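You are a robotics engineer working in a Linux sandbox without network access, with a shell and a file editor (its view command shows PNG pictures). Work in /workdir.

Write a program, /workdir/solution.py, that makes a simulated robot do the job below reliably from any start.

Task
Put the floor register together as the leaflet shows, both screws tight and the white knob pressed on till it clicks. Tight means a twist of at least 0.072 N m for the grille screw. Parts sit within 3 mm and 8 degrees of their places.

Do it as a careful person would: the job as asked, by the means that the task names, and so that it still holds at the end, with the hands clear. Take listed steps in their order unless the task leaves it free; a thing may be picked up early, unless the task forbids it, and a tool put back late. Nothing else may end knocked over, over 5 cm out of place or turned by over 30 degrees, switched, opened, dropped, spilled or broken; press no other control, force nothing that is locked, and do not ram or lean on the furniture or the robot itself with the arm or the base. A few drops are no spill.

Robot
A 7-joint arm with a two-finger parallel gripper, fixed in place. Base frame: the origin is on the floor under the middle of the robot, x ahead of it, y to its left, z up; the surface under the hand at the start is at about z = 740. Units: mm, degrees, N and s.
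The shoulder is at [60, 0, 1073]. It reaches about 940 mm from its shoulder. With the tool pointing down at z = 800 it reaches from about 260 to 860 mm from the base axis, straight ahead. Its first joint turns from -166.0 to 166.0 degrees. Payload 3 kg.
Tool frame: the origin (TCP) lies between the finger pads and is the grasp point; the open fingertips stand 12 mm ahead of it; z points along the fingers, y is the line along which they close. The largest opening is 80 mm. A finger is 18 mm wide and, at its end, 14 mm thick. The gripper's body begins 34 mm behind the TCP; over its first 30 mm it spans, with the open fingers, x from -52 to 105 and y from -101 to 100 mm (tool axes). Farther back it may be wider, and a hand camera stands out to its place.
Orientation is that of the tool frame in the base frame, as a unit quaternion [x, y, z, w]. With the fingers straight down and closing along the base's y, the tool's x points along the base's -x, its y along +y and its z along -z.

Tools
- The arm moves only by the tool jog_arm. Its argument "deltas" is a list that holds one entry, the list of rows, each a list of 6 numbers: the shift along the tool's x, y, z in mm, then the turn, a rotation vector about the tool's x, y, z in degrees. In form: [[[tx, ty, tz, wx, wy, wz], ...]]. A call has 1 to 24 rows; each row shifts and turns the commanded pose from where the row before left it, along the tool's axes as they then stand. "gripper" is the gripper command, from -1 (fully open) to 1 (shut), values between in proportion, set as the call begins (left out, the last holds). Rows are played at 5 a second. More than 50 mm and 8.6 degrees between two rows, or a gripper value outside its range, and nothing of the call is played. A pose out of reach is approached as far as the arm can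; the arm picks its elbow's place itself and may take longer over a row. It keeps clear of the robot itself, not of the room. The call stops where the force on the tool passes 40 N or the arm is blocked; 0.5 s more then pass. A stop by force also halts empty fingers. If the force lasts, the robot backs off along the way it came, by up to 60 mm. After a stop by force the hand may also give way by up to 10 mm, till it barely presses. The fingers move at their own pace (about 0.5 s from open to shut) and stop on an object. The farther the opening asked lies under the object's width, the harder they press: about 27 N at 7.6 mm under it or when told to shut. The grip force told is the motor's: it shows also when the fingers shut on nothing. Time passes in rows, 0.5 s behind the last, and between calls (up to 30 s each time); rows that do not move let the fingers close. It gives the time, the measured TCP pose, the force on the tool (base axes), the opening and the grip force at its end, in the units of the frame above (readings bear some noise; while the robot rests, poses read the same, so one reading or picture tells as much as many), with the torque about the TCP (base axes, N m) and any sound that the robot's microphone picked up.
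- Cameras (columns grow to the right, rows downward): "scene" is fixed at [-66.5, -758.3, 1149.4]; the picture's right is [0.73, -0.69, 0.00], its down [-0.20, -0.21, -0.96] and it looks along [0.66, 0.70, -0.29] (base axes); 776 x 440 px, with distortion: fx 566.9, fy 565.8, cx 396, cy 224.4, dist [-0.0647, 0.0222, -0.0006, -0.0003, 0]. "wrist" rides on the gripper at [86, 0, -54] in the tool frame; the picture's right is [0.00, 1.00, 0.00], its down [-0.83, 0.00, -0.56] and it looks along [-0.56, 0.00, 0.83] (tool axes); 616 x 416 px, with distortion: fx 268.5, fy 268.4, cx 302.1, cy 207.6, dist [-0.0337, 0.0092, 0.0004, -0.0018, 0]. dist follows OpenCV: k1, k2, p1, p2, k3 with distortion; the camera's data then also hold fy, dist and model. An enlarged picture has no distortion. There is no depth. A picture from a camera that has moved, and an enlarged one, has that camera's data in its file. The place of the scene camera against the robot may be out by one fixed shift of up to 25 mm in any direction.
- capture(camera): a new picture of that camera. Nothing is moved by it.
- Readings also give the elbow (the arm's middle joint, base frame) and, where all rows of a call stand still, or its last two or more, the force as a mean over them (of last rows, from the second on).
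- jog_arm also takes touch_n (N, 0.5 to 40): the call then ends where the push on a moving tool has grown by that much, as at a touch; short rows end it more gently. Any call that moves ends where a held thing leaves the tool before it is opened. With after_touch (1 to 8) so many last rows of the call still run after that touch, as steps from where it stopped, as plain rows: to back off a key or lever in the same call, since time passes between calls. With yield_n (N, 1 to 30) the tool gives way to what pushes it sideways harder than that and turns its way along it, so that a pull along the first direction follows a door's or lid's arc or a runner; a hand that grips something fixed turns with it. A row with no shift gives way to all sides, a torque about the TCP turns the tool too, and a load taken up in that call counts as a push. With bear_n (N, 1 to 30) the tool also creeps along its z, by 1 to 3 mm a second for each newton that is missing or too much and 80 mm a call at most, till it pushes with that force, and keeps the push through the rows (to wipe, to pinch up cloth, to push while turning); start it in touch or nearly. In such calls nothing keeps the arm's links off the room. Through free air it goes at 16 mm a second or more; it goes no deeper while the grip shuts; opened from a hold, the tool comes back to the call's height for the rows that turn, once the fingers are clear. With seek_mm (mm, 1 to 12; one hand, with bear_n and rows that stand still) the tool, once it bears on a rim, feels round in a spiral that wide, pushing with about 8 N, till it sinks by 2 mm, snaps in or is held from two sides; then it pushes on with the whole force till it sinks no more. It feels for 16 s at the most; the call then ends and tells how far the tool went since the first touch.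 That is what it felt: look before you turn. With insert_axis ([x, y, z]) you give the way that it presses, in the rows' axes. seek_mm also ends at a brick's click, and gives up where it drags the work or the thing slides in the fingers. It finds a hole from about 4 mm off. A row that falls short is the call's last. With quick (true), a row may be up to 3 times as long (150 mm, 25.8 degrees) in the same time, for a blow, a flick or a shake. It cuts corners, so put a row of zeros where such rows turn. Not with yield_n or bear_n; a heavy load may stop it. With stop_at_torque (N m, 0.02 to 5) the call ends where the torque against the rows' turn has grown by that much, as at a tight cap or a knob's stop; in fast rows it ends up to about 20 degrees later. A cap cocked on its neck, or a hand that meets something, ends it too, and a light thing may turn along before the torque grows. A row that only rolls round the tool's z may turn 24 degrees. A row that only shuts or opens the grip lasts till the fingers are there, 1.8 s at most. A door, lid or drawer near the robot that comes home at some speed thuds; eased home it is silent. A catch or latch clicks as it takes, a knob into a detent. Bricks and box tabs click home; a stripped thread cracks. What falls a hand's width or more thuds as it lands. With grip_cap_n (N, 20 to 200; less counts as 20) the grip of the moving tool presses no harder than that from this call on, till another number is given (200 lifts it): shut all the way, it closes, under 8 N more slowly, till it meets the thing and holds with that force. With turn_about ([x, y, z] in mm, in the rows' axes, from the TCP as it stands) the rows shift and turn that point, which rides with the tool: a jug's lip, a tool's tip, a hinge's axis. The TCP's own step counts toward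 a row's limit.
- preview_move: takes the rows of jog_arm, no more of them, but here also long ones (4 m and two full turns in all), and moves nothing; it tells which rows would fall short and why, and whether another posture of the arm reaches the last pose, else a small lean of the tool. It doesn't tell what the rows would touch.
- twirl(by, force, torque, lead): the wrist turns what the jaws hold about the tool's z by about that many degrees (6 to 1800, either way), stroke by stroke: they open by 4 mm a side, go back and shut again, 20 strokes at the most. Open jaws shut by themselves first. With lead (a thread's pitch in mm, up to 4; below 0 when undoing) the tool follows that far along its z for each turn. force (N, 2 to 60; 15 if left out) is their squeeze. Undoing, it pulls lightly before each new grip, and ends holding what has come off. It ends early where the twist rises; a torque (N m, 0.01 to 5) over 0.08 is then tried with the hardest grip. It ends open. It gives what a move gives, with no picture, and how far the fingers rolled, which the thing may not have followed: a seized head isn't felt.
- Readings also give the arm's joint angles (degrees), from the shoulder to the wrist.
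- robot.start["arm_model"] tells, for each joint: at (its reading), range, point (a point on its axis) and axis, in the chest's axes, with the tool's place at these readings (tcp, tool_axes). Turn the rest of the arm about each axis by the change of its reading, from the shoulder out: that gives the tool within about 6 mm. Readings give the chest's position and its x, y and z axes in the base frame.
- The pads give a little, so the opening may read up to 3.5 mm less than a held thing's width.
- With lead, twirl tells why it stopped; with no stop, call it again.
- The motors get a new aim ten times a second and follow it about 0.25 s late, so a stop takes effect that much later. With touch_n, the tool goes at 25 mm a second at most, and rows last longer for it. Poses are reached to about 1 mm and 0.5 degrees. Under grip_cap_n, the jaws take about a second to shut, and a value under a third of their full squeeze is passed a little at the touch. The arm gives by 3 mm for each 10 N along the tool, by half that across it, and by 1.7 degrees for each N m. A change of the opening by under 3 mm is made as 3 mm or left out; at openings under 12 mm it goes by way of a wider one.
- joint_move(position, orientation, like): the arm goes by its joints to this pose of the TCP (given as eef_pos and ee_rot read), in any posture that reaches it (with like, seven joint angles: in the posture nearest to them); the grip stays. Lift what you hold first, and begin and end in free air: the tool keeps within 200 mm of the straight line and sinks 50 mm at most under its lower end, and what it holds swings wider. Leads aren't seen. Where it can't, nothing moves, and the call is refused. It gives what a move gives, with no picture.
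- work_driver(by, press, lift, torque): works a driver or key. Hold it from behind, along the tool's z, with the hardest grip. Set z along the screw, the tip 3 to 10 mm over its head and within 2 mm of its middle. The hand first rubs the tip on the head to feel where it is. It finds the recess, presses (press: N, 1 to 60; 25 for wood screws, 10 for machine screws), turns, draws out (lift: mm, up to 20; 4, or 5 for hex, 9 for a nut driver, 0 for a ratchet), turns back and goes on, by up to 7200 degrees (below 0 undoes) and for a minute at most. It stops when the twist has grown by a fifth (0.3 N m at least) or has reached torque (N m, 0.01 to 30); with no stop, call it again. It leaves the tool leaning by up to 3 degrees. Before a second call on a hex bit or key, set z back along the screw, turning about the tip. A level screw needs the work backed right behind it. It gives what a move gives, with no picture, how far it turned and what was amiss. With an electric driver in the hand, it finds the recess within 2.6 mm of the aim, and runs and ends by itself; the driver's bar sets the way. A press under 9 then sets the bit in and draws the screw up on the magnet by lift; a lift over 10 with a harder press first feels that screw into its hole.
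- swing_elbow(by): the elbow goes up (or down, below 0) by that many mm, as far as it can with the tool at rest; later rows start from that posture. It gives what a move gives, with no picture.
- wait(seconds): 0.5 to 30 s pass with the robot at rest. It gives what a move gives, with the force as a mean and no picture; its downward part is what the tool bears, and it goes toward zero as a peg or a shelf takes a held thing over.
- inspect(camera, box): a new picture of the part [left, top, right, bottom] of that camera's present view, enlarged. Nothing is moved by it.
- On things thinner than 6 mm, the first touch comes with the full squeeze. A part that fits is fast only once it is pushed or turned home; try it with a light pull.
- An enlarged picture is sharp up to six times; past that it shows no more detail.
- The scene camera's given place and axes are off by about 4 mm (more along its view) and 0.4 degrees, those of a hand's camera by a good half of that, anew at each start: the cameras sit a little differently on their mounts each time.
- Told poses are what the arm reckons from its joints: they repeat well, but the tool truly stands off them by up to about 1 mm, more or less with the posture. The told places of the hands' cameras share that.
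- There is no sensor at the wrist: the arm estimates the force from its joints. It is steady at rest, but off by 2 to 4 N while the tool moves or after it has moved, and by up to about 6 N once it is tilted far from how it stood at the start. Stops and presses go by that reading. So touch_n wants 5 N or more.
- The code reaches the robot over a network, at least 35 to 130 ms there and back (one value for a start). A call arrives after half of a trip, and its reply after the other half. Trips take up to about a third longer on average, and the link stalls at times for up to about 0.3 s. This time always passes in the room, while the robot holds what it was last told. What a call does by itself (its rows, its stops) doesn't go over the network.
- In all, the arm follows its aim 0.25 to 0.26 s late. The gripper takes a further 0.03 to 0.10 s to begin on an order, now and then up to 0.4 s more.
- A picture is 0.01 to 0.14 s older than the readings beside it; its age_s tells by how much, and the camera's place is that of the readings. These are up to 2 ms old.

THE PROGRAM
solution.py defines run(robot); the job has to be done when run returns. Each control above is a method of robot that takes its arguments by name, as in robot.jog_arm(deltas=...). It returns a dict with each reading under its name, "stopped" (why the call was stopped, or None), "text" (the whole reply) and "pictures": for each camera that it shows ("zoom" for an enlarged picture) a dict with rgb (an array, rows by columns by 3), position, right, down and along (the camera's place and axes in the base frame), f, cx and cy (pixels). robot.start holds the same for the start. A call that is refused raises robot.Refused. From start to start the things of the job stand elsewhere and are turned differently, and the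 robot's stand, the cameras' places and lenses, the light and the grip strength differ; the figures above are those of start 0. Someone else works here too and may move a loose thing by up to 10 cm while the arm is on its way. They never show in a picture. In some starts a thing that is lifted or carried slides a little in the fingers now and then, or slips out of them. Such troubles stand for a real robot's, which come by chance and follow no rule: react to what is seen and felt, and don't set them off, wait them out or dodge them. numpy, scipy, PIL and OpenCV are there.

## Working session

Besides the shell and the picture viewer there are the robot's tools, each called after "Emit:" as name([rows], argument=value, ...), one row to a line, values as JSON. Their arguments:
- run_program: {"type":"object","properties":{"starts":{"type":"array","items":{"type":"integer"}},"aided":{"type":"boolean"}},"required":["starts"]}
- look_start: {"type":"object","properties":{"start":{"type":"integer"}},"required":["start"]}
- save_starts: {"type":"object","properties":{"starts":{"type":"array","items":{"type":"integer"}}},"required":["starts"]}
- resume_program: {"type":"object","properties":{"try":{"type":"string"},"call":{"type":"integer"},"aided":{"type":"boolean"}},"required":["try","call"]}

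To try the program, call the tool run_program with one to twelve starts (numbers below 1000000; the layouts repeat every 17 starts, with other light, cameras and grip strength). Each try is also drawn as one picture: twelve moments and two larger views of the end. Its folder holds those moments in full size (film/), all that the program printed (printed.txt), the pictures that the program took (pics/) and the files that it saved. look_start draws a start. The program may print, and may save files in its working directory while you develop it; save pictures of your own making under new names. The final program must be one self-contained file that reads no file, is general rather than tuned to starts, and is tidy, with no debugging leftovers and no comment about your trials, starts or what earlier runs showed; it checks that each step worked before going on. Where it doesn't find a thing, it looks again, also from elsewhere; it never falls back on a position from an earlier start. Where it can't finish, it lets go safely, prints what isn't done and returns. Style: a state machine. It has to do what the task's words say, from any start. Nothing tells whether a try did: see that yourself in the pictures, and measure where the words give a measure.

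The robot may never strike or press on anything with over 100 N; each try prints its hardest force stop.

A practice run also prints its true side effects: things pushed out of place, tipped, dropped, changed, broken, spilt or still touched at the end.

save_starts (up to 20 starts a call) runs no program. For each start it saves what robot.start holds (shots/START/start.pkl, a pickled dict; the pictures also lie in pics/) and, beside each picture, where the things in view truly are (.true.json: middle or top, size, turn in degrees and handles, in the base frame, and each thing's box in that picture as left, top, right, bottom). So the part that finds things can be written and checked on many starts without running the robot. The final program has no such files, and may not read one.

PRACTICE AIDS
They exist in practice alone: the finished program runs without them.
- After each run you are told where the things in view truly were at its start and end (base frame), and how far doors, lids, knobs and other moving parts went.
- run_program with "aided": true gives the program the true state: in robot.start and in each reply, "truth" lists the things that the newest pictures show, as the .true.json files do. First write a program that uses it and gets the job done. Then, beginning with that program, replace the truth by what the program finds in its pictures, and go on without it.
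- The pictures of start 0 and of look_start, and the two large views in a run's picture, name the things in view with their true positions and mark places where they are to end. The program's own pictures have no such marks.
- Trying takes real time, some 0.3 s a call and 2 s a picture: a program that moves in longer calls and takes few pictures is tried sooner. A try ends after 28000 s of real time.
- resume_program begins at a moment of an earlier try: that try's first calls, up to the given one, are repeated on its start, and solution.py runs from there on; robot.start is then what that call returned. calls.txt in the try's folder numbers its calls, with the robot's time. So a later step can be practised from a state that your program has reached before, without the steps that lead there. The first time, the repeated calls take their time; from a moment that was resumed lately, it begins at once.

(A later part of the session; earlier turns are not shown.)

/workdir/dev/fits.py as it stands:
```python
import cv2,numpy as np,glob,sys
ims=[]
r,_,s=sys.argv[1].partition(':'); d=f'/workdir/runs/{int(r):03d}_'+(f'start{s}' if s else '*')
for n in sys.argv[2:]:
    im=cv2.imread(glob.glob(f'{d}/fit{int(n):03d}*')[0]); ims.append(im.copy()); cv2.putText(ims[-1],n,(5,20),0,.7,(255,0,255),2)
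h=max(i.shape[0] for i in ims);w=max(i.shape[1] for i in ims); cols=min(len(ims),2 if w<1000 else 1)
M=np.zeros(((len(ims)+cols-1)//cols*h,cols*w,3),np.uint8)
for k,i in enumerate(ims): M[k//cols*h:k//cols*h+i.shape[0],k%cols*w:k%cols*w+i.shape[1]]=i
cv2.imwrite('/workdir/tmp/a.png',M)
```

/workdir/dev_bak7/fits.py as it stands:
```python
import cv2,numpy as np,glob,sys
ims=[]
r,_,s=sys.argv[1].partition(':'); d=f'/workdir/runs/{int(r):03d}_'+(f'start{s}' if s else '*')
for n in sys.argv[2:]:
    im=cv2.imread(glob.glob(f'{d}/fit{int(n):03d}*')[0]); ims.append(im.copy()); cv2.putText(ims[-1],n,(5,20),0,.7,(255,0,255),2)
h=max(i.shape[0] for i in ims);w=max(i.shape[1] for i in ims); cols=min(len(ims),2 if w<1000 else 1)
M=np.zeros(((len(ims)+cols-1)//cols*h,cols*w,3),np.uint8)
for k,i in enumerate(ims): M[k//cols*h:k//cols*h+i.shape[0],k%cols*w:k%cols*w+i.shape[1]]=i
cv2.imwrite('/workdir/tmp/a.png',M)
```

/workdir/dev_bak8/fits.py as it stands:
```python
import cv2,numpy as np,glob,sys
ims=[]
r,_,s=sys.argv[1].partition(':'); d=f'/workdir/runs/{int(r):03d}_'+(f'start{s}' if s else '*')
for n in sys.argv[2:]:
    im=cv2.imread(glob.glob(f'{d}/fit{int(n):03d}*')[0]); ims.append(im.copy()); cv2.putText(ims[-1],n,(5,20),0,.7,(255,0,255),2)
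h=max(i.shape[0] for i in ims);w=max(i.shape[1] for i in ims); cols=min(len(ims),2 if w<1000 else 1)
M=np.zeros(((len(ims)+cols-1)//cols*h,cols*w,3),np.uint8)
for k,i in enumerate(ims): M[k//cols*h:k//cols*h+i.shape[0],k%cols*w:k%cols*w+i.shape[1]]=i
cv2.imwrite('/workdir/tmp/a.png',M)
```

```bash
cd /workdir && cat dev/p7_driver.py; cat dev/xb.py; cat dev/lg.sh; W=170 dev/lg.sh 053:207 "knob" | tail -40
```

```text
    # -- tightening

    def plan_driver(self, driver):
        """(cost, grasp, opening): a grip on the handle with the hand leaning toward the tip."""
        grasps = [(tilt, make_pose(apply(driver.pose, [4, 0, 0]), hand_down(yaw_of(driver.pose) + 180, tilt)))
                  for tilt in (-40, -32, -24, -12)]
        return self.cheapest([(0.3 * (40 + tilt) + (50 - width) / 6, grasp, width) for tilt, grasp in grasps
                              for width in (50, 42) if self.arm.strain(grasp) < 0.9], [driver])

    def take_driver(self):
        driver = self.need("driver")[0]
        picture = self.view(apply(driver.pose, DRIVER.middle), 230, span=125, width=50)
        self.refit(driver, DRIVER_CAPS, [picture], least=0.4)
        if self.driver_home is None:
            self.driver_home = driver.pose
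        plan = self.plan_driver(driver)
        if plan is None:
            raise self.lose(driver, "the driver does not lie handy")
        _, grasp, width = plan
        self.travel(raised(grasp, 60), width)
        self.take_hold(driver, grasp, (28, 36))
        self.centre_hold()
        self.arm.rise(30, step=5)
        return self.align_driver

    def driver_tip(self):
        return apply(self.held.pose, [TIPS["driver"], 0, 0])

    def over(self, point, yaw):
        """The upright hand with the driver's tip at the point."""
        return make_pose(point - hand_down(yaw) @ self.driver_tip(), hand_down(yaw))

    def touch_table(self, hand):
        self.travel(raised(hand, 25))
        self.feel_table()

    def feel_table(self):
        """Lowers the driver's tip onto the table; tells how far it went."""
        before = self.arm.height
        if not self.arm.feel(-55 * UP, 5):
            raise Trouble("the driver does not meet the table")
        return before - self.arm.height

    def align_driver(self):
        """Props the tip on the table and turns the hand until the driver lines up with it."""
        arm = self.arm
        offers = []
        for spot in self.free_spots():
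            edge = max(0, box_gaps(TABLE_TOP, apply(inverse(self.bench.pose), spot)) + 240)
            for aside in (45, 60, 90, 120, -60, -90):
                yaw = heading(spot) + aside
                cost = (np.linalg.norm(spot - arm.pose[:3, 3]) / 150 + abs(aside - 70) / 90 + edge / 40
                        + 6 * arm.strain(self.over(spot, yaw)) + self.chance.uniform(0, 0.5))
                offers.append((cost, self.propped(spot, yaw, 20, 20 + self.slant()), 34, spot, yaw))
        plan = self.cheapest(offers, least_room=20)
        if plan is None:
            raise Trouble("no free place to prop the driver")
        spot, yaw = plan[3:]
        for _ in range(4):
            slant = self.slant()
            if abs(slant) > MOST_SLANT:
                lean = math.copysign(20, slant)
                self.touch_table(self.propped(spot, yaw, lean, lean + slant))
                arm.go(make_pose(arm.aim[:3, 3], hand_down(yaw, lean * 0.93)), turn_step=3)
                self.swivelled(0)
                arm.rise(25, step=5)
            self.touch_table(self.over(spot, yaw))
            # So light a touch counts only when it is felt again at the same height.
            for _ in range(3):
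                if self.feel_table() < 2:
                    break
            self.tip_is_at(spot, UP)
            arm.rise(45)
            self.measure_bit()
            if abs(self.slant()) <= MOST_SLANT:
                return self.tighten_screw
        raise Trouble("the driver does not line up with the fingers")

    def measure_bit(self):
        """Finds the driver's tip against the table; the handle stays between the pads."""
        hand, length = self.arm.pose, self.driver_tip()[2]
        picture = self.snap(apply(hand, [0, 0, length]), 52)
        fit = best_fit(fit_shape(BIT, [picture], hand @ make_pose([x, 0, length], turn([0, -90, 0])),
                                 (0, 1.5, 1, 0, 0, 0), 1.5, slack=0.3) for x in np.arange(-27, 28, 1.5))
        if fit.score < 0.5:
            raise Trouble("the driver's tip is not in sight")
        tip = apply(inverse(hand), fit.pose[:3, 3])
        self.held.pose = make_pose(tip - TIPS["driver"] * unit(tip), turn([0, -90, 0]) @ turn_onto(
            [1, 0, 0], turn([0, 90, 0]) @ tip))
        log("bit", tip, self.driver_tip(), self.slant())

    def tighten_screw(self):
        arm, x = self.arm, self.nearest(self.loose_heads)
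        top = self.loose_heads[x]
        plan = self.cheapest([(abs(aside - 70) / 30, self.over(top, heading(top) + aside), 34,
                               heading(top) + aside) for aside in range(-30, 151, 20)], least_room=10)
        if plan is None:
            raise Trouble("no room for the driver at the screw")
        yaw = plan[3]
        self.travel(self.over(top + 28 * UP, yaw))
        fit = fit_shape(HEAD, [self.snap(top, 22)], make_pose(top - 2 * UP, turn([0, 90, 0])),
                        (0, 3, 3, 0, 0, 0), 4, DRIVER.placed(arm.pose @ self.held.pose))
        if self.drive(x, fit.pose[:3, 3] + 2 * UP if fit.score > 0.6 else top, yaw):
            del self.loose_heads[x]
        return self.align_driver if self.loose_heads else self.return_driver

    def drive(self, x, top, yaw):
        """Works the driver on the head whose top is there; tells whether the screw is tight."""
        arm = self.arm
        arm.settle(self.over(top + 11 * UP, yaw), (0.6, 0.5, 1.5), touch_n=10)
        arm.feel(-16 * UP, 5)
        log("touch over top", self.tip() - top)
        tight = False
        if abs(self.tip()[2] - top[2] + 1.5) < 3.5:
            arm.settle(self.over(top + 6 * UP, yaw), (0.6, 0.5, 1.5))
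            arm.do("work_driver", by=1800, press=10, lift=4, torque=TIGHT)
            log("tip height", self.tip() - self.hole(x))
            seated = self.hole(x, HEAD_HEIGHT)[2]
            tight = "twist" in str(arm.reply["stopped"]) and self.tip()[2] < seated + 1
            sunk = arm.reply.get("turned", 0) / 360 * THREAD_PITCH
            self.loose_heads[x][2] = max(top[2] - sunk, seated)
        arm.rise(25, step=5)
        arm.unwind()
        return tight

    def lay_driver(self):
        """Props the tip where it lay, and swings the handle down onto the table."""
        arm = self.arm
        tip, yaw = apply(self.home, [TIPS["driver"], 0, 0]), yaw_of(self.home) + 180
        tip[2] = TABLE
        slant = self.slant()
        self.touch_table(self.propped(tip, yaw, -40 - slant, -40))
        arm.go(*[self.propped(tip, yaw, lean, -40)
                 for lean in np.linspace(-40 - slant, -80, 12)], touch_n=25)
        self.swivelled(40)
        arm.feel(-20 * UP, 12)
        self.let_go(44, 60)

    def return_driver(self):
        self.lay_driver()
        picture = self.view(apply(self.home, DRIVER.middle), 230, span=125, width=50)
        fit = fit_shape(DRIVER_CAPS, [picture], self.home, FLAT, 10)
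        if fit.score > 0.4 and self.at_home(fit.pose):
            self.bench.add("driver", fit.pose)
            self.stray = None

    def at_home(self, driver_pose):
        home = driver_pose if self.driver_home is None else self.driver_home
        return (np.linalg.norm(apply(driver_pose, DRIVER.middle) - apply(home, DRIVER.middle)) < 25
                and angle_between(driver_pose[:3, 0], home[:3, 0]) < 15)

    # -- knob

    def plan_knob(self, knob):
        return self.cheapest([(abs(aside - 20) / 60, make_pose(knob.place + 16 * UP, hand_down(
            heading(knob.place) + aside)), 36) for aside in range(-90, 181, 15)], [knob])

    def take_knob(self):
        knob = self.need("knob")[0]
        plan = self.plan_knob(knob)
        if plan is None:
            raise self.lose(knob, "the knob does not stand handy")
        self.travel(raised(plan[1], 65), width=36)
        self.refit(knob, KNOB, [self.close_up(KNOB, knob.pose, 14)], (8, 8, 0, 0, 0, 0), least=0.45)
        self.take_hold(knob, make_pose(knob.place + 16 * UP, plan[1][:3, :3]), (16, 22))
        self.held.pose = make_pose(self.held.pose[:3, 3] * [1, 0, 1], np.diag([-1.0, 1.0, -1.0]))
        self.arm.rise(25)
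        return self.set_knob_on

    def set_knob_on(self):
        arm, stem, spread = self.arm, self.bar_seat(0), (0.7, 0.5, 2.5, 0, 1, 0)
        yaw = min((yaw_of(stem) + aside for aside in (0, 180)),
                  key=lambda yaw: arm.strain(make_pose(stem[:3, 3], hand_down(yaw))))
        self.travel(self.hand_for(flat_pose(*stem[:2, 3], yaw, TABLE + 100)))
        for along, aside in ((0, 0), (0, 0), (1, 0), (-1, 0), (0, 0.8), (0, -0.8)):
            arm.go(self.hand_for(flat_pose(*stem[:2, 3], yaw, TABLE + 92)), step=6)
            picture = self.snap(apply(stem, [0, 0, 68]), 36)
            self.check_hold(KNOB_FOOT, picture, spread, 4, 0.55)
            fit = best_fit(fit_shape(STEM_END, [picture], nudged(stem, [x, y, 0, 0, 0, 0]),
                                     (1.5, 1, 0, 0, 0, 0), 1.5, slack=0.3)
                           for x in (0, 1.5, -1.5, 3, -3) for y in (0, 1.2, -1.2))
            if fit.score > 0.55:
                stem = fit.pose
            place = apply(stem, [along, aside, STEM_TOP - BAR_LEVEL])
            arm.settle(self.hand_for(flat_pose(*place[:2], yaw, place[2] + 5)), (0.5, 0.5, 1))
            arm.feel(-15 * UP, 8, step=1)
            log("knob", self.tip() - place)
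            if self.tip()[2] < place[2] - 4:
                break
            self.tip_is_at(place, UP)
            spread = (2.5, 0.5, 0.3, 0, 1, 0)
        else:
            raise Trouble("the knob does not go onto the stem")
        self.let_go(36, 30)
        return self.press_knob

    def press_knob(self):
        """Presses the knob home with the shut fingertips, harder each time, until it clicks."""
        arm, place = self.arm, self.stray.place
        home = make_pose([*place[:2], TABLE + KNOB_LEVEL + KNOB_HEIGHT + TIP_REACH],
                         hand_down(heading(place) + wrap(yaw_of(self.frame) - heading(place) - 45, 180) + 45))
        self.travel(raised(home, 30), width=0)
        for force, step in ((28, 1.2), (38, 1.2), (40, 3)):
            arm.settle(raised(home, 11), (0.7, 0.7, 1.5), touch_n=12)
            arm.feel(-28 * UP, force, step)
            arm.go(raised(home, 14), step=5)
            if any("snap" in sound for sound in arm.sounds):
                self.note_fitted("knob", flat_pose(*place[:2], 0, TABLE + KNOB_LEVEL))
                return
        raise Trouble("the knob does not click")

    def finish(self):
        """Takes the hand well clear of the register."""
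        self.face(self.in_frame(0, PLATE)[:3, 3], 300, yaw_of(self.bench.pose) + 90, 60, 60)
        self.done.add("job")

INJECT = {'tie bar': (0.8, 1, 480), 'grille': (0.3, 1, 280), 'screw': (0.4, 1, 380), 'driver': (0.4, 1, 900), 'knob': (0.8, 1, 420)}; WILD = 0
#!/bin/bash
# lg.sh run[:start] [pattern]
r=${1%%:*}; s=''; [[ $1 == *:* ]] && s=start${1##*:}
d=$(ls -d /workdir/runs/$(printf %03d $r)_${s:-*} | head -1)
grep -v "find d\|find_leaflet d\|fit_at d\|PRINT" $d/log.txt | cut -c1-${W:-200} | sed 's/  */ /g; s/\[ /[/g; s/the force on the tool changed by as much as was asked; the commanded pose now lies on the row.s line, as far along as the tool got/touch/' | grep "${2:-.}"ls: cannot access '/workdir/runs/043_start207': No such file or directory
grep: /log.txt: No such file or directory
```

```bash
cd /workdir && W=200 dev/lg.sh 53:207 "" | awk '$1>=955' | head -70; ls runs/053_start207/*.jpg | tail -12
```

```text
[0 0s] STEP find_frame
[4 5s] fit#1 FRAME find_frame d [-3.17 -4.69 0. 0. 0. 0.03] score 0.92 n 91 at [415.07 -347.56 740. ] 45.0
[7 10s] fit#2 ? calibrate[0.8, 0.8, 0.8, 0.8, 0.8] d [-2.73 -1.8 3.95 0. 0. 0.21] score 0.80 n 107 at [-2.73 -1.8 3.95] 0.2
[10 12s] fit#3 FRAME_RIM measure_frame d [-1.8 4.28 0.38 0. 0. -0.12] score 0.90 n 442 at [419.38 -349.31 740.38] -135.1
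[10 12s] STEP look_round
[19 27s] fit#4 LEAFLET find_leaflet[0.66, 0.66, 0.65] d [4.94 2.15 0. 0. 0. -0.04] score 0.66 n 318 at [551.56 -466.27 740. ] -135.1
[19 27s] SURVEY [('leaflet', -11, 176, 0), ('grille', 39, -172, 8), ('tie bar', 354, 164, 9), ('driver', 316, -192, 20), ('louver', -364, 0, -159), ('louver', -373, -113, 112), ('louver', -262, -8, 15
[19 27s] STEP take_louver
[23 44s] fit#32 LOUVER refit d [-1.08 -0.79 0. 0. 0. -0.41] score 0.80 n 313 at [677.84 -93.53 740. ] 65.9
[25 49s] feel [-0. -0. -62.] False h 20.9 aim [-0.27 0.07 -0.1 ] F [-0.8, 1.6, 3.3]
[26 50s] settle 1 miss [-0.17 0.03 0.2 0.13 0.22 -0.13] aim [-0.17 0.03 0.2 ] j [-19. 42. 10. 108. -13. 31. -66.]
[27 52s] grip 0 -> 11.6 32.2
[28 53s] STEP seat_louver
[33 64s] fit#33 ? check_hold[0.9, 0.9, 0.58, 0.57] d [1.38 -0.01 0.1 -0.01 -0. 0.01] score 0.90 n 276 at [328.27 -439.19 804. ] -135.3
[33 64s] held louver [-1.39 -0.01 18.1 ] x [-57.3 0.01 0.22] y [0.01 57.3 0.01]
[33 64s] fit#34 FRAME_RIM refit_frame d [0. 1.69 0.29 -0. 0.01 0.06] score 0.88 n 65 at [420.57 -350.51 740.29] -135.0
[36 68s] settle 3 miss [0.46 0.18 -0.1 -0.05 -0.11 0.23] aim [0.31 0.9 1.02] j [-25. 25. -30. 133. 27. 28. 58.]
[37 71s] feel [-0. -0. -41.] False h 36.0 aim [0.38 1.11 1.02] F [-0.4, 0.5, 1.8]
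[38 73s] feel [-0. -0. -9.] False h 30.2 aim [0.74 0.33 4.22] F [-1.0, 1.8, 6.6]
[39 75s] grip 26 -> 25.5 0.0
[43 79s] fit#35 LOUVER shown d [0.41 2.09 0. 0. 0. 0.34] score 0.81 n 324 at [331.32 -440.02 752. ] -134.8
[43 79s] STEP take_louver
[47 88s] fit#36 LOUVER refit d [-1.84 -0.36 0. 0. 0. -0.57] score 0.70 n 313 at [735.18 43.28 740. ] 94.2
[49 93s] feel [-0. -0. -62.] False h 20.9 aim [-1.35 -0.37 -0.1 ] F [-1.6, 1.0, 1.9]
[50 94s] settle 1 miss [-0.86 -0.23 -0.8 0.08 0.08 -0.24] aim [-0.86 -0.23 -0.8 ] j [-10. 50. 15. 94. -19. 39. -80.]
[51 95s] grip 0 -> 11.6 32.0
[52 97s] STEP seat_louver
[57 108s] fit#37 ? check_hold[0.84, 0.84, 0.83, 0.44] d [1.33 -0.01 -2.46 0.06 -0. -0. ] score 0.84 n 264 at [357.66 -409.89 799.35] -135.4
[57 108s] held louver [-2.15 -0.01 22.16] x [-57.3 -0. 0.08] y [-0. 57.3 -0.06]
[57 108s] fit#38 FRAME_RIM refit_frame d [-0. 1.62 0.63 -0. 0.15 0.13] score 0.94 n 86 at [420.52 -350.46 740.63] -135.0
[59 111s] settle 2 miss [0.46 0.28 0.64 -0.09 -0.02 0.1 ] aim [1.29 0.91 1.67] j [-20. 23. -30. 134. 26. 28. 63.]
[60 114s] feel [-0. -0. -41.] False h 41.0 aim [1.01 1.2 1.87] F [-0.3, -1.0, 0.8]
[61 116s] jog_arm {'touch_n': 8.0} -> stopped in row 6: touch [363. 
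[61 116s] feel [-0. -0. -9.] True h 34.5 aim [0. 0. 0.] F [-0.4, 0.7, 1.2]
[62 117s] grip 26 -> 26.4 0.1
[66 121s] fit#39 LOUVER shown d [-0.21 1.73 0. 0. 0. 0.21] score 0.84 n 330 at [361.25 -409.67 752. ] -134.9
[66 121s] STEP take_louver
[70 131s] fit#40 LOUVER refit d [-0.45 -1.26 0. 0. 0. 0.3 ] score 0.93 n 325 at [599.78 -160.28 740. ] 20.2
[72 135s] feel [-0. -0. -62.] False h 21.0 aim [-1.11 -2.09 -0.2 ] F [-1.9, 2.4, 1.9]
[75 139s] settle 3 miss [0.12 -0.7 -0.28 -0.34 0.15 -0.08] aim [-1.3 -1.73 -0.83] j [-13. 37. -2. 116. -8. 36. -29.]
[76 140s] grip 0 -> 11.6 32.1
[77 142s] STEP seat_louver
[82 152s] fit#41 ? check_hold[0.91, 0.91, 0.54, 0.53] d [1.17 0.16 0.18 0.44 0. 0.03] score 0.91 n 285 at [388.27 -379.92 802.78] -134.8
[82 152s] held louver [-4.09 0.16 17.08] x [-56.46 0.03 -9.8 ] y [0.11 57.3 -0.43]
[82 152s] fit#42 FRAME_RIM refit_frame d [-0. 1.74 0.37 -0. 0.08 0.03] score 0.97 n 74 at [420.61 -350.54 740.37] -135.1
[86 156s] settle 4 miss [-0.22 0.04 -0.26 0.12 0.04 0.25] aim [0.54 0.93 -0.51] j [-26. 22. -22. 133. 36. 32. 56.]
[87 160s] feel [-0. -0. -41.] False h 35.1 aim [0.51 1.29 -0.73] F [-1.3, 1.6, 1.0]
[88 162s] jog_arm {'touch_n': 8.0} -> stopped in row 6: touch [391.5 
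[88 162s] feel [-0. -0. -9.] True h 29.8 aim [0. 0. 0.] F [-1.2, 0.7, 0.7]
[89 163s] grip 26 -> 25.5 0.1
[93 167s] fit#43 LOUVER shown d [-0.29 1.59 0. 0. 0. 0.17] score 0.87 n 338 at [390.96 -379.88 752. ] -134.9
[93 167s] STEP take_louver
[98 182s] fit#44 LOUVER refit d [1.12 -0.77 0. 0. 0. -0.33] score 0.95 n 311 at [604.59 -7.37 740. ] -23.4
[100 187s] feel [-0. -0. -62.] False h 20.6 aim [-0.8 -0.56 -0.39] F [-0.4, 0.8, 0.8]
[101 188s] settle 1 miss [-0.27 -0.35 -0.1 -0.31 0.18 0.11] aim [-0.27 -0.35 -0.1 ] j [-24. 36. 20. 124. -29. 24. -138.]
[102 189s] grip 0 -> 11.6 31.9
[103 191s] STEP seat_louver
[107 198s] fit#45 ? check_hold[0.9, 0.75, 0.22, 0.2] d [0.55 0.2 -1.05 -0.05 0. -0.05] score 0.90 n 104 at [508.01 -261.15 796.05] -135.0
[107 198s] held louver [0.37 -0.22 23.95] x [57.3 0.05 -0.27] y [0.05 -57.3 0.05]
[107 198s] fit#46 FRAME_RIM refit_frame d [-0. 1.37 0.26 -0. -0.11 0.04] score 1.00 n 82 at [420.35 -350.28 740.26] -135.1
[111 203s] settle 4 miss [0.12 0.39 0.75 -0.15 -0.1 0.03] aim [-0.14 0.2 -0.2 ] j [-32. 21. 2. 133. -2. 26. -74.]
[112 206s] feel [-0. -0. -41.] False h 42.6 aim [0.21 0.13 -0.3 ] F [-1.8, 0.0, 2.9]
[113 208s] feel [-0. -0. -9.] False h 36.0 aim [-0.2 0.41 2.1 ] F [-0.1, 0.6, 4.6]
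[114 210s] grip 26 -> 26.4 0.0
[118 214s] fit#47 LOUVER shown d [0.68 1.61 0. 0. 0. -0.17] score 0.79 n 330 at [509.28 -261.98 752. ] -135.3
[118 214s] STEP take_louver
[121 219s] fit#48 LOUVER refit d [-0.45 -0.35 0. 0. 0. -0.46] score 0.99 n 311 at [575.07 135.89 740. ] 146.6
[123 224s] feel [-0. -0. -62.] False h 21.3 aim [1.07 -0.24 0.3 ] F [-2.0, -0.1, -0.8]
[125 226s] settle 2 miss [-0.39 -0.11 0.2 -0.03 -0.11 0.28] aim [0.65 -0.21 0.3 ] j [17. 32. -2. 128. 3. 20. 46.]
[126 228s] grip 0 -> 11.6 32.2
runs/053_start207/fit141_HEAD.jpg
runs/053_start207/fit142_DRIVER_CAPS.jpg
runs/053_start207/fit143_DRIVER_CAPS.jpg
runs/053_start207/fit144_DRIVER_CAPS.jpg
runs/053_start207/fit145_DRIVER_CAPS.jpg
runs/053_start207/fit146_DRIVER_CAPS.jpg
runs/053_start207/fit147_DRIVER_CAPS.jpg
runs/053_start207/fit148_KNOB_BODY.jpg
runs/053_start207/fit149_KNOB.jpg
runs/053_start207/fit150_KNOB.jpg
runs/053_start207/fit151_KNOB.jpg
runs/053_start207/fit152_KNOB.jpg
```

```bash
cd /workdir && W=230 dev/lg.sh 53:207 "" | tail -42; W=400 dev/lg.sh 53:207 "SURVEY"; cat dev/ev.sh; dev/ev.sh 53 207 | tail -20
```

```text
[985 2075s] locate_knob [249.43 -20.23 9.5 ] -> (array([250.6 , -19.33, -1.28]), array([0., 0., 1.]))
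[985 2075s] SEARCH knob [251.91 -19.71 0. ] -> (array([250.6 , -19.33, -1.28]), 'x', array([-0.71, 0.71, 0. ]), 'z', array([0., 0., 1.])) []
[985 2075s] STEP take_knob
[989 2086s] fit#151 KNOB refit d [-0.75 -1.33 0. 0. 0. 0. ] score 0.92 n 103 at [227.48 -513.84 740. ] 0.0
[991 2090s] jog_arm {'touch_n': 10} -> stopped in row 12: touch [227.6 -514.3 771.6] F [-1.7 0.7 
[991 2090s] feel [-0. -0. -62.] True h 31.6 aim [0. 0. 0.] F [-1.7, 0.7, -0.7]
[991 2090s] TROUBLE take_knob something is in the way of the knob
[993 2094s] STEP find_stray
[1006 2117s] locate_knob [249.66 -20.8 9.5 ] -> (array([250.48, -19.17, -1.31]), array([0., 0., 1.]))
[1006 2117s] SEARCH knob [252.07 -18.92 0. ] -> (array([250.48, -19.17, -1.31]), 'x', array([-0.71, 0.71, 0. ]), 'z', array([0., 0., 1.])) []
[1006 2117s] STEP take_knob
[1010 2126s] fit#152 KNOB refit d [-1.39 -0.91 0. 0. 0. 0. ] score 0.94 n 96 at [227.03 -513.44 740. ] 0.0
[1012 2131s] jog_arm {'touch_n': 10} -> stopped in row 12: touch [227. -513.2 771.4] F [2. 6.9
[1012 2131s] feel [-0. -0. -62.] True h 31.4 aim [0. 0. 0.] F [2.0, 6.9, 16.4]
[1012 2131s] TROUBLE take_knob something is in the way of the knob
[1014 2135s] STEP find_stray
[1027 2157s] locate_knob [249.64 -19.99 9.5 ] -> (array([250.5 , -19.07, -1.36]), array([0., 0., 1.]))
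[1027 2157s] SEARCH knob [252.11 -19.51 0. ] -> (array([250.5 , -19.07, -1.36]), 'x', array([-0.71, 0.71, 0. ]), 'z', array([0., 0., 1.])) []
[1027 2157s] STEP take_stray
[1030 2163s] jog_arm {'touch_n': 10} -> stopped in row 8: touch [229.5 -515.3 773.4] F [-0.6 2.3 
[1030 2163s] feel [-0. -0. -36.] True h 33.4 aim [0. 0. 0.] F [-0.6, 2.3, -0.7]
[1030 2163s] TROUBLE take_stray something is in the way of the knob
[1032 2167s] STEP find_stray
[1044 2186s] locate_knob [250.08 -20.18 9.5 ] -> (array([250.54, -19.06, -1.26]), array([0., 0., 1.]))
[1044 2186s] SEARCH knob [250.5 -19.07 0. ] -> (array([250.54, -19.06, -1.26]), 'x', array([-0.71, 0.71, 0. ]), 'z', array([0., 0., 1.])) []
[1044 2186s] STEP take_stray
[1047 2194s] jog_arm {'touch_n': 10} -> stopped in row 8: touch [227.7 -513.4 774.1] F [-0.3 0.1 
[1047 2194s] feel [-0. -0. -36.] True h 34.1 aim [0. 0. 0.] F [-0.3, 0.1, -0.2]
[1047 2194s] TROUBLE take_stray something is in the way of the knob
[1049 2198s] STEP find_stray
[1061 2217s] locate_knob [248.79 -20.23 9.5 ] -> (array([250.47, -19.19, -1.6 ]), array([0., 0., 1.]))
[1061 2217s] SEARCH knob [250.54 -19.06 0. ] -> (array([250.47, -19.19, -1.6 ]), 'x', array([-0.71, 0.71, 0. ]), 'z', array([0., 0., 1.])) []
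[1061 2217s] STEP take_stray
[1065 2229s] feel [-0. -0. -36.] False h 28.0 aim [-0.34 -0.42 -1. ] F [-0.4, -1.5, -0.9]
[1068 2232s] settle 3 miss [-0.39 0.48 0.04 -0.01 0.14 -0.11] aim [-0.79 -0.55 -1.62] j [-48. 34. -23. 125. 58. 30. -120.]
[1069 2235s] feel [-0. -0. -14.] False h 15.6 aim [-0.06 -0.75 -1.19] F [-0.1, -0.9, -0.3]
[1070 2236s] grip 0 -> 18.9 32.1
[1071 2239s] STEP lay_stray
[1073 2246s] feel [-0. -0. -17.] False h 22.0 aim [-0.94 0.24 -1.65] F [-1.4, 0.5, 1.6]
[1074 2248s] jog_arm {'touch_n': 6} -> stopped in row 8: touch [193.3 -589. 755.7] F [-1.4 0.5 
[1074 2248s] feel [-0. -0. -16.] True h 15.7 aim [0. 0. 0.] F [-1.4, 0.5, 0.8]
[1075 2250s] grip 30.9 -> 30.9 0.0
[19 27s] SURVEY [('leaflet', -11, 176, 0), ('grille', 39, -172, 8), ('tie bar', 354, 164, 9), ('driver', 316, -192, 20), ('louver', -364, 0, -159), ('louver', -373, -113, 112), ('louver', -262, -8, 155), ('louver', -452, -234, -78), ('louver', -264, -150, -16), ('louver', -291, 121, 92), ('louver', -502, -57, -130), ('knob', 207, -37, -1)]
#!/bin/bash
# events of a batch
for d in /workdir/runs/$(printf %03d $1)_start${2:-*}; do s=${d##*start}; echo "== $s"; W=300 /workdir/dev/lg.sh $1:$s | grep "left the tool\|passed its limit\|thud\|STEP\|TROUBLE\|Traceback\|Error" | awk '/STEP/{st=$4;next} /PRINT/{next} /TROUBLE.*arm stopped/{next} {print st, $0}' | sed 's/the commanded pose is now the measured one//; s/(the readings are from after the stop)//; s/jog_arm//; s/the force on the tool passed its limit at/LIMIT/; s/the held thing left the tool/LEFT/; s/stopped in//; s/ TROUBLE [a-z_]*//; s/  */ /g' | head -${N:-9} | cut -c1-${C:-140}; done
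== 207
seat_louver [212 356s] the louver does not sit in the fingers as it should
seat_louver [218 363s] the louver does not sit in the fingers as it should
take_louver [248 426s] the louver is not where it was
seat_bar [310 548s] {} -> LEFT (injected) [373.7 -478. 862.3] F [-2.5 0.1 1.4] w 0.0 
seat_grille [425 740s] {} -> row 3: LEFT; [275.1 -258.3 839.6] F [-0.7 0.6 -1.5] w 0.0 
align_driver [708 1438s] {} -> row 5: LEFT; [65.7 -453.8 826.7] F [0.9 2.6 -0.5] w 0.0 
align_driver [742 1509s] {'touch_n': 5} -> row 20: LEFT; [104.4 -544.1 900.8] F [1.2 0. 2.4] w 0.0 
take_knob [871 1870s] the knob does not stand handy
set_knob_on [951 2015s] {} -> LEFT (injected) [222.5 -507.6 809. ] F [-1.6 0.6 -2.5] w 0.0 
```

```bash
cd /workdir && W=230 dev/lg.sh 53:207 "" | tail -75 | head -36; python3 dev/fits.py 53:207 148 149 151 152; ls runs/053_start207 | grep -v jpg | tail; ls -d tries/* 2>/dev/null | tail -3; ls
```

```text
[913 1946s] locate_knob [274.07 10.2 9.5 ] -> (array([277.54, 22.46, 9.15]), array([-0.09, -1. , 0. ]))
[913 1946s] SEARCH knob [273.95 -34.64 18.9 ] -> (array([277.54, 22.46, 9.15]), 'x', array([-0., -0., -1.]), 'z', array([-0.09, -1. , 0. ])) []
[913 1946s] STEP take_stray
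[916 1956s] feel [-0. -0. -36.] False h 33.4 aim [-0.59 1.05 0.46] F [0.0, 0.6, 1.6]
[918 1959s] settle 2 miss [-0.07 -0.1 0.34 -0.02 0.13 -0.22] aim [-0.56 0.83 0.95] j [-47. 39. -28. 117. 67. 39. -75.]
[919 1962s] jog_arm {'touch_n': 6} -> stopped in row 11: touch [231.1 -555.8 761.1] F [-0.2 1.7 
[919 1962s] feel [-0. -0. -16.5] True h 21.1 aim [0. 0. 0.] F [-0.2, 1.7, 2.5]
[920 1963s] grip 0 -> 19.0 31.6
[921 1966s] STEP lay_stray
[923 1972s] feel [-0. -0. -17.] False h 26.1 aim [0.84 0.34 -0.11] F [-1.1, 1.6, 0.1]
[924 1974s] jog_arm {'touch_n': 6} -> stopped in row 8: touch [231.4 -557. 758.4] F [-1.9 0.5 2
[924 1974s] feel [-0. -0. -16.] True h 18.4 aim [0. 0. 0.] F [-1.9, 0.5, 2.4]
[925 1975s] grip 31.0 -> 30.9 0.0
[927 1978s] STEP find_stray
[939 1997s] locate_knob [278.29 15.06 9.5 ] -> (array([280.01, 16.89, -1.38]), array([0., 0., 1.]))
[939 1997s] SEARCH knob [275.47 10.12 4.5 ] -> (array([280.01, 16.89, -1.38]), 'x', array([-0.71, 0.71, 0. ]), 'z', array([0., 0., 1.])) []
[939 1997s] STEP take_knob
[942 2001s] fit#149 KNOB refit d [-0.22 0.76 0. 0. 0. 0. ] score 0.93 n 112 at [232.74 -558.17 740. ] 0.0
[944 2006s] feel [-0. -0. -62.] False h 18.4 aim [-0.06 -0.07 -0.6 ] F [-0.2, 0.6, -0.1]
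[946 2008s] settle 2 miss [-0.46 -0.12 0.4 -0.06 -0.25 -0.25] aim [-0.73 -0.02 -0.5 ] j [-35. 46. -36. 114. 47. 36. -20.]
[947 2009s] grip 0 -> 19.0 32.2
[948 2011s] STEP set_knob_on
[951 2015s] jog_arm {} -> the held thing left the tool (injected) [222.5 -507.6 809. ] F [-1.6 0.6 -2.5] w 0.0 
[951 2015s] TROUBLE set_knob_on the arm stopped: the held thing left the tool (injected)
[953 2019s] STEP find_stray
[965 2037s] locate_knob [249.55 -20.74 9.5 ] -> (array([250.51, -19.02, -1.35]), array([0., 0., 1.]))
[965 2037s] SEARCH knob [251.35 -26.31 52.9 ] -> (array([250.51, -19.02, -1.35]), 'x', array([-0.71, 0.71, 0. ]), 'z', array([0., 0., 1.])) []
[965 2037s] STEP take_knob
[969 2046s] fit#150 KNOB refit d [-1.47 -0.5 0. 0. 0. 0. ] score 0.94 n 100 at [227.04 -513.17 740. ] 0.0
[971 2050s] jog_arm {'touch_n': 10} -> stopped in row 13: touch [227.8 -513.2 771.6] F [-0.6 1.4 
[971 2050s] feel [-0. -0. -62.] True h 31.6 aim [0. 0. 0.] F [-0.6, 1.4, 6.7]
[971 2050s] TROUBLE take_knob something is in the way of the knob
[973 2054s] STEP find_stray
[985 2075s] locate_knob [249.43 -20.23 9.5 ] -> (array([250.6 , -19.33, -1.28]), array([0., 0., 1.]))
[985 2075s] SEARCH knob [251.91 -19.71 0. ] -> (array([250.6 , -19.33, -1.28]), 'x', array([-0.71, 0.71, 0. ]), 'z', array([0., 0., 1.])) []
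[985 2075s] STEP take_knob
state927.pkl
state93.pkl
state939.pkl
state948.pkl
state953.pkl
state965.pkl
state973.pkl
state985.pkl
state993.pkl
takes.pkl
dev
dev_bak1
dev_bak2
dev_bak3
dev_bak4
dev_bak5
dev_bak6
dev_bak7
dev_bak8
pics
runs
shots
solution.py
start0
tmp
```

View /workdir/tmp/a.png

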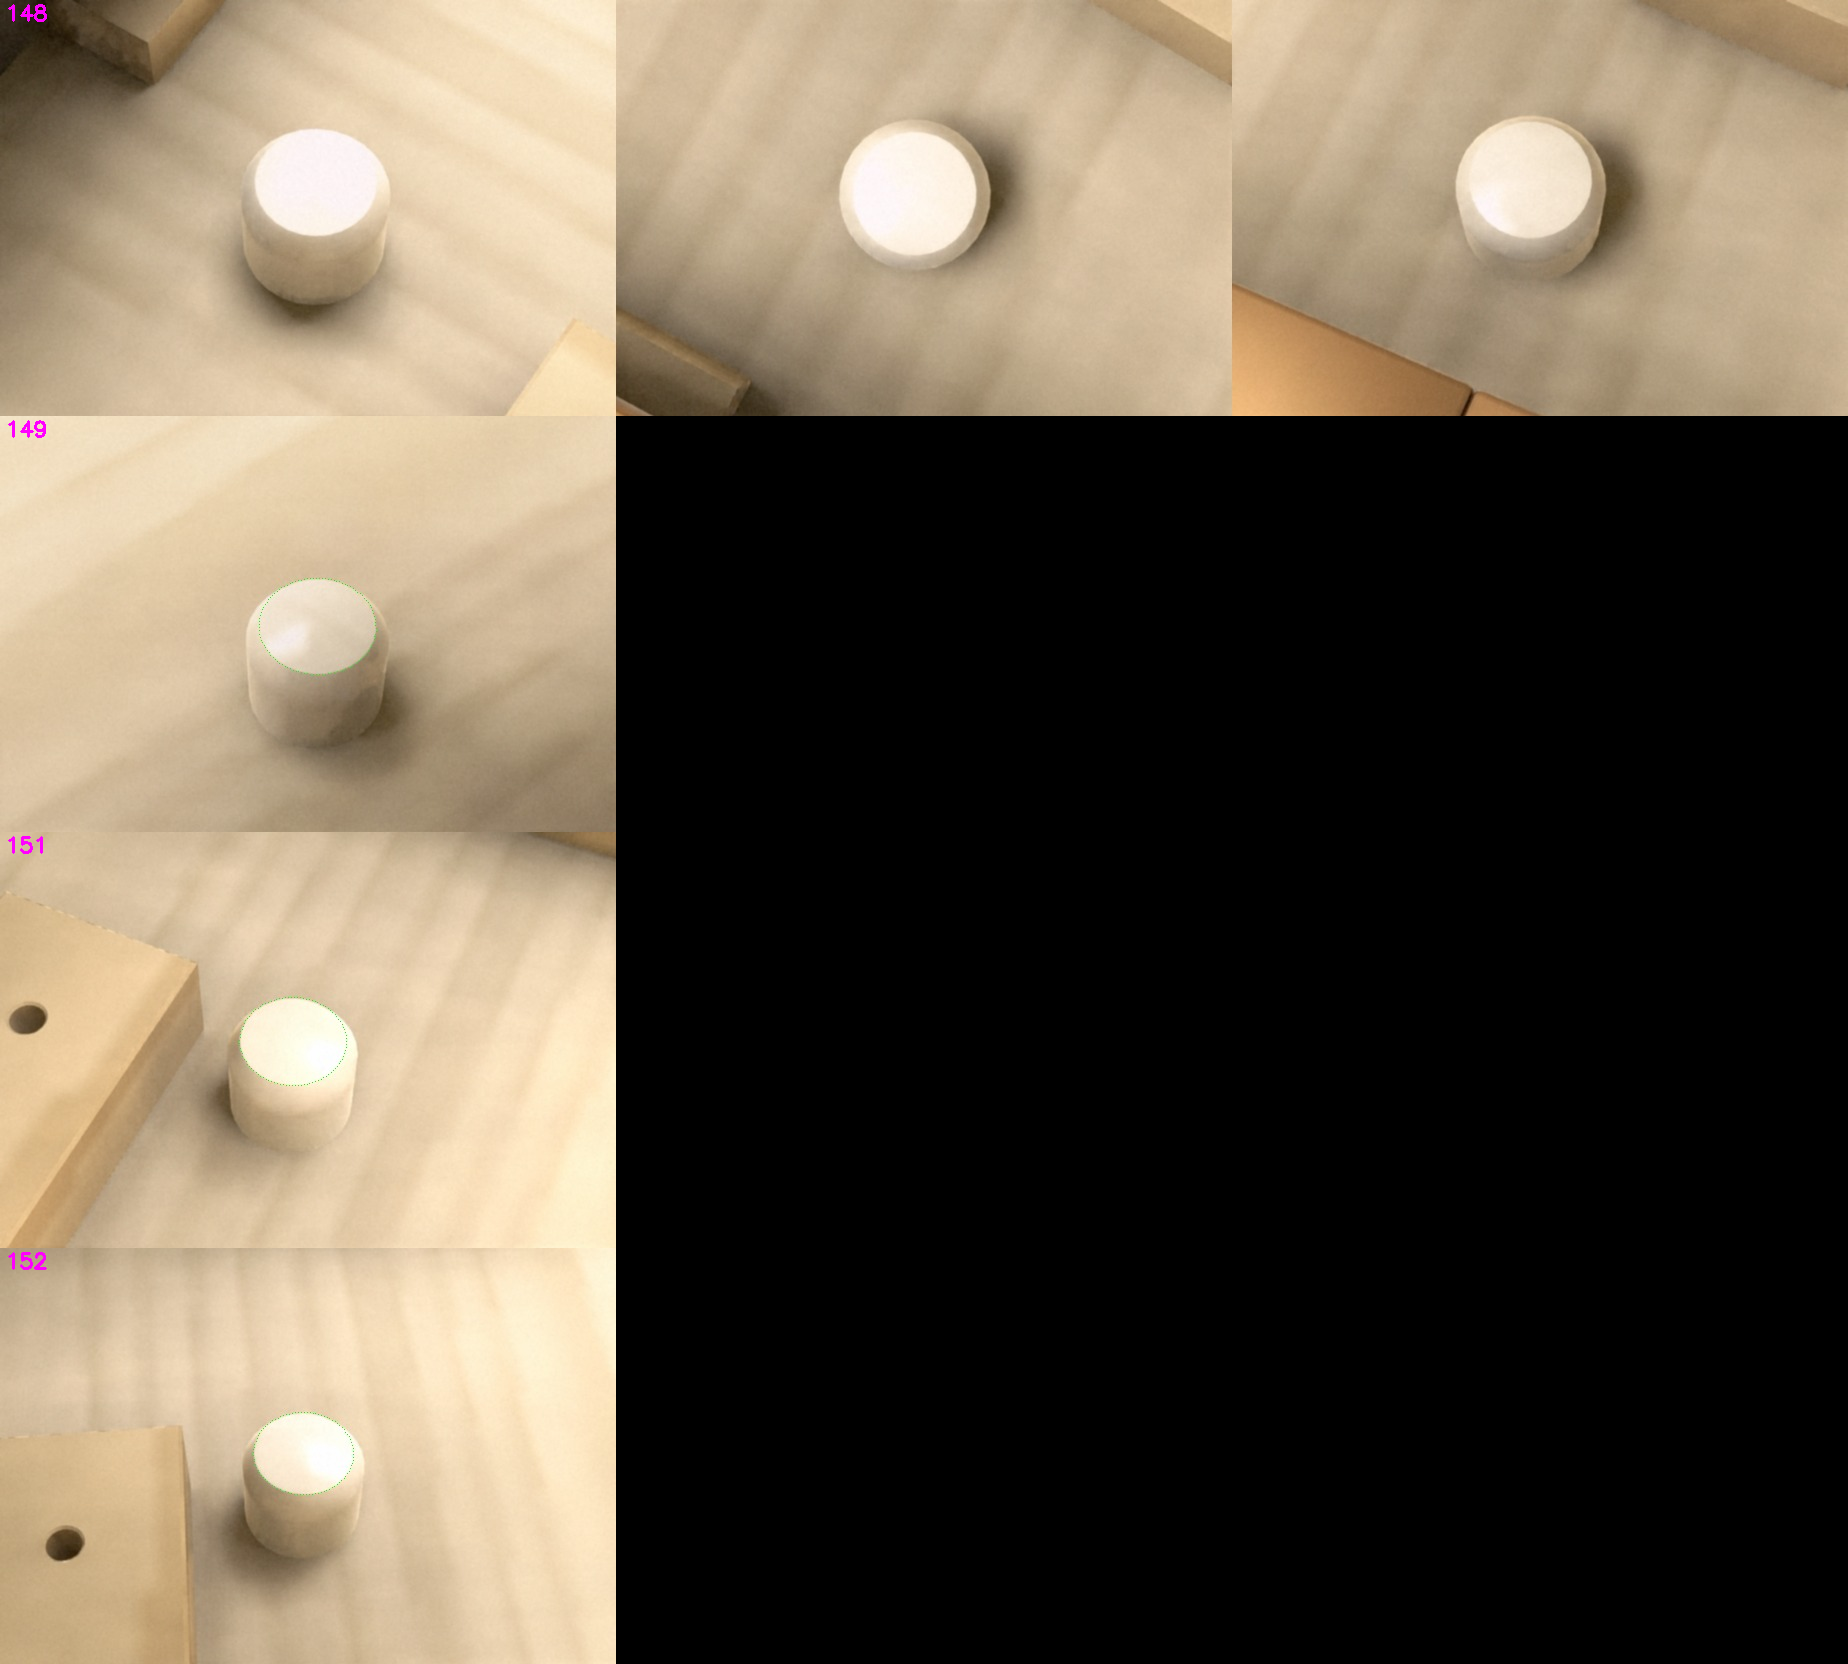

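```bash
cd /workdir && for r in 40 41 42 43 44 45 46 47 48 49 50 51 52 53; do for d in runs/$(printf %03d $r)_start*; do [ -f $d/log.txt ] || continue; s=${d##*start}; ev=$(grep "left the tool\|STEP" $d/log.txt | awk '/STEP/{st=$NF;next} /injected/{next} /TROUBLE|PRINT/{next} {printf "%s ", st}'); n=$(grep -c STEP $d/log.txt); [ -n "$ev" ] && echo "$r $s ($n): $ev"; done; done; ls runs | cut -c1-3 | uniq -c | tail -16 | tr '\n' ' '
```

```text
41 105 (34): take_louver 
44 136 (26): seat_louver seat_louver 
44 137 (63): take_louver run_in_screw tighten_screw 
44 139 (49): align_driver 
44 143 (47): run_in_screw run_in_screw run_in_screw 
44 144 (28): seat_louver seat_louver seat_louver 
44 147 (60): seat_louver insert_screw run_in_screw align_driver 
46 149 (61): insert_screw 
46 154 (77): seat_grille set_knob_on 
46 155 (66): seat_louver seat_louver align_driver tighten_screw 
46 157 (62): take_louver clear_screws take_grille 
48 163 (24): seat_louver 
48 165 (47): take_louver 
48 166 (31): seat_louver 
48 167 (55): tighten_screw 
48 168 (51): take_louver return_driver 
49 163 (39): seat_louver 
51 173 (32): seat_louver 
51 174 (34): seat_louver 
51 180 (33): take_louver take_louver 
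52 187 (93): clear_screws insert_screw 
52 189 (76): take_louver take_louver seat_grille 
52 190 (39): lay_stray lay_stray 
52 192 (37): seat_louver 
52 193 (43): seat_louver 
53 199 (57): take_screw 
53 201 (55): seat_louver 
53 202 (60): seat_louver take_louver seat_louver 
53 205 (82): take_louver 
53 207 (88): seat_grille align_driver align_driver 
      1 038       1 039       1 040       3 041      12 042       6 043      12 044       3 045      12 046       1 047      12 048       1 049       1 050      12 051      12 052      12 053 
```

```bash
cd /workdir && sed -n 305,318p dev/p4_job.py; W=200 dev/lg.sh 53:205 "locate_screw\|SEARCH screw\|TROUBLE" | head -30; cat dev/build.py | head -70
```

```text
                       for sag, near in ((0, 1.5), (2.5, 1.5), (5, 1.5), (0, reach)))
        if fit.score < least:
            raise Trouble(f"the {self.held.kind} does not sit in the fingers as it should")
        self.held.pose = inverse(hand) @ fit.pose @ inverse(pivot)

    # -- finding a thing in any attitude

    def lookalikes(self, margin):
        """The parts of known things whose colour could be taken for another thing's."""
        return [(pose, corners + margin * np.sign(corners - corners.mean(0)))
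                for thing in self.bench.things if thing.kind not in ("frame", "grille", "wall")
                for pose, corners in thing.boxes()[:1]]

    def search(self, kind, place):
[51 91s] TROUBLE take_louver the arm stopped: stopped in row 5: the held thing left the tool; the commanded pose is now the measured one
[249 426s] fit#75 SCREW locate_screw[0.95, 0.93, 0.93, 0.92] d [0.9 1.32 -3.29 0. -35.07 -13.83] score 0.95 n 311 at [463.5 -13.99 743.67] -88.1
[260 444s] fit#76 SCREW locate_screw[0.96, 0.96, 0.95, 0.95] d [0.72 1.13 -3.04 -0. -34.78 -11.87] score 0.96 n 311 at [621.34 -388.24 743.38] -131.3
[289 500s] fit#77 SCREW locate_screw[0.94, 0.91, 0.9, 0.9] d [0.14 -1.85 -1.77 0. -15.63 13.18] score 0.94 n 319 at [418.85 -278.25 743.47] 103.3
[289 500s] SEARCH screw [329.47 -124.43 3.73] -> (array([329.07, -124.26, 3.47]), 'x', array([-0.96, -0.23, -0.19]), 'z', array([-0.2 , 0.03, 0.98])) []
[325 566s] fit#83 SCREW locate_screw[0.92, 0.91, 0.89, 0.88] d [0.14 -1.88 -1.81 -0. -15.88 13.3 ] score 0.92 n 331 at [418.55 -278.41 743.94] 103.4
[373 753s] fit#89 SCREW locate_screw[0.97, 0.97, 0.97, 0.97] d [0.72 1.13 -3.03 0. -34.37 -11.7 ] score 0.97 n 320 at [621.12 -388.5 743.9 ] -131.2
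[387 775s] TROUBLE insert_screw the arm stopped: the held thing left the tool (injected)
[398 794s] fit#91 SCREW locate_screw[0.54, 0.54, 0.48, 0.34] d [-0.18 -0.83 -0.18 0. 14.29 1.74] score 0.54 n 292 at [528.69 -256.24 743.39] -178.2
[413 817s] fit#92 SCREW locate_screw[0.55, 0.54, 0.34, 0.32] d [-0.17 -0.83 -0.15 0. 14.12 1.6 ] score 0.55 n 290 at [528.69 -256.17 742.68] -178.4
[443 863s] fit#93 SCREW locate_screw[0.39, 0.39, 0.33, 0.32] d [-4.26 1.86 -0.64 -0. 5.47 -13.4 ] score 0.39 n 250 at [568.25 -46.43 800.05] -167.1
[449 875s] fit#94 SCREW locate_screw[0.62, 0.58, 0.54, 0.54] d [-0.47 -0.05 0.39 -0. 5.5 -0.12] score 0.62 n 325 at [519.49 35.29 804.99] 179.9
[449 875s] SEARCH screw [335.91 -0.48 51.55] -> (array([15.38, -24.09, 64.99]), 'x', array([-0. , -1. , 0.06]), 'z', array([-0. , 0.06, 1. ])) []
[455 887s] fit#95 SCREW locate_screw[0.53, 0.5, 0.5, 0.49] d [-0.98 -0.17 -0.58 -0. 0.2 0.48] score 0.53 n 323 at [515.52 33.04 808.68] -179.5
[455 887s] TROUBLE take_screw the screw is not where it was
[466 906s] fit#96 SCREW locate_screw[0.38, 0.36, 0.36, 0.33] d [-4.33 1.89 -0.8 -0. 5.37 -14.4 ] score 0.38 n 253 at [567.94 -46.38 800.02] -168.4
[485 934s] fit#97 SCREW locate_screw[0.64, 0.63, 0.59, 0.58] d [2.62 -0.27 -0.84 -0. -7.81 1.23] score 0.64 n 329 at [514.02 31.71 805.33] 1.2
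[485 934s] SEARCH screw [15.38 -24.09 64.99] -> (array([18.97, -29.56, 65.33]), 'x', array([-0.02, 1. , -0.02]), 'z', array([0. , 0.02, 1. ])) []
[493 950s] fit#98 SCREW locate_screw[0.56, 0.55, 0.54, 0.48] d [1.73 0.15 0.1 0. -4.09 -0.36] score 0.56 n 331 at [520.31 29.7 806.72] 179.6
[493 950s] TROUBLE take_screw the screw is not where it was
[504 970s] fit#99 SCREW locate_screw[0.37, 0.37, 0.33, 0.31] d [0.65 -0.58 0.24 -0. -10.6 1.33] score 0.37 n 227 at [561.68 -48.7 814.3 ] 108.9
[522 997s] fit#100 SCREW locate_screw[0.41, 0.38, 0.34, 0.32] d [-4.62 1.94 -0.93 -0. 4.92 -14.53] score 0.41 n 253 at [567.45 -46.34 801.44] -168.7
[528 1007s] fit#101 SCREW locate_screw[0.62, 0.59, 0.53, 0.48] d [-0.31 0.05 -0.41 0. -8.81 -0.56] score 0.62 n 250 at [512.18 26.85 778.31] -0.6
[528 1007s] SEARCH screw [18.97 -29.56 65.33] -> (array([23.83, -31.39, 38.31]), 'x', array([0.01, 0.95, -0.31]), 'z', array([-0. , 0.31, 0.95])) []
[534 1016s] TROUBLE take_screw the screw is not where it was
[545 1034s] fit#102 SCREW locate_screw[0.38, 0.38, 0.35, 0.35] d [-5.51 -0.01 -0.8 0. 7.07 -3.37] score 0.38 n 252 at [567.56 -46.53 801.26] -169.3
[563 1066s] fit#103 SCREW locate_screw[0.42, 0.39, 0.38, 0.38] d [-0.83 0.1 2.55 -0. 7.04 -0.58] score 0.42 n 278 at [555.8 -45.56 813.09] -0.7
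[572 1081s] fit#104 SCREW locate_screw[0.4, 0.38, 0.37, 0.35] d [-0.08 -0.58 2.09 0. -1. -0.46] score 0.40 n 298 at [555.77 -48.65 813.44] -0.5
[578 1093s] fit#105 SCREW locate_screw[0.64, 0.63, 0.6, 0.58] d [-0.5 0.1 -0.69 0. -7. -0.4 ] score 0.64 n 300 at [519.63 35.33 805.75] 179.6
[578 1093s] SEARCH screw [23.83 -31.39 38.31] -> (array([15.34, -23.95, 65.75]), 'x', array([-0.01, -1. , -0.03]), 'z', array([0. , -0.03, 1. ])) []
"""build.py final | dev [statefile [experiment.py]]"""
import glob,sys,base64
src=''.join(open(f).read() for f in sorted(glob.glob('/workdir/dev/p[0-9]_*.py')))
if sys.argv[1]=='dev':
    res=base64.b64encode(open(sys.argv[2],'rb').read()).decode() if len(sys.argv)>2 and sys.argv[2]!='-' else ''
    src+='\nSTEP_NAMES="find_frame look_round take_louver seat_louver check_louvers take_bar seat_bar check_bar clear_screws take_grille seat_grille check_grille take_screw insert_screw run_in_screw take_driver align_driver tighten_screw return_driver take_knob set_knob_on press_knob finish find_stray take_stray push_stray lay_stray clear_slot".split()\nRESUME=%r\nFRESH=dict(driver_home=None,loose_heads={},suspect=None,mishaps=[])\n'%res+open('/workdir/dev/debug.py').read()
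    if len(sys.argv)>3: src+='\n'+open(sys.argv[3]).read()
open('/workdir/solution.py','w').write(src); compile(src,'s','exec'); print(len(src.split('\n')),'lines')
```

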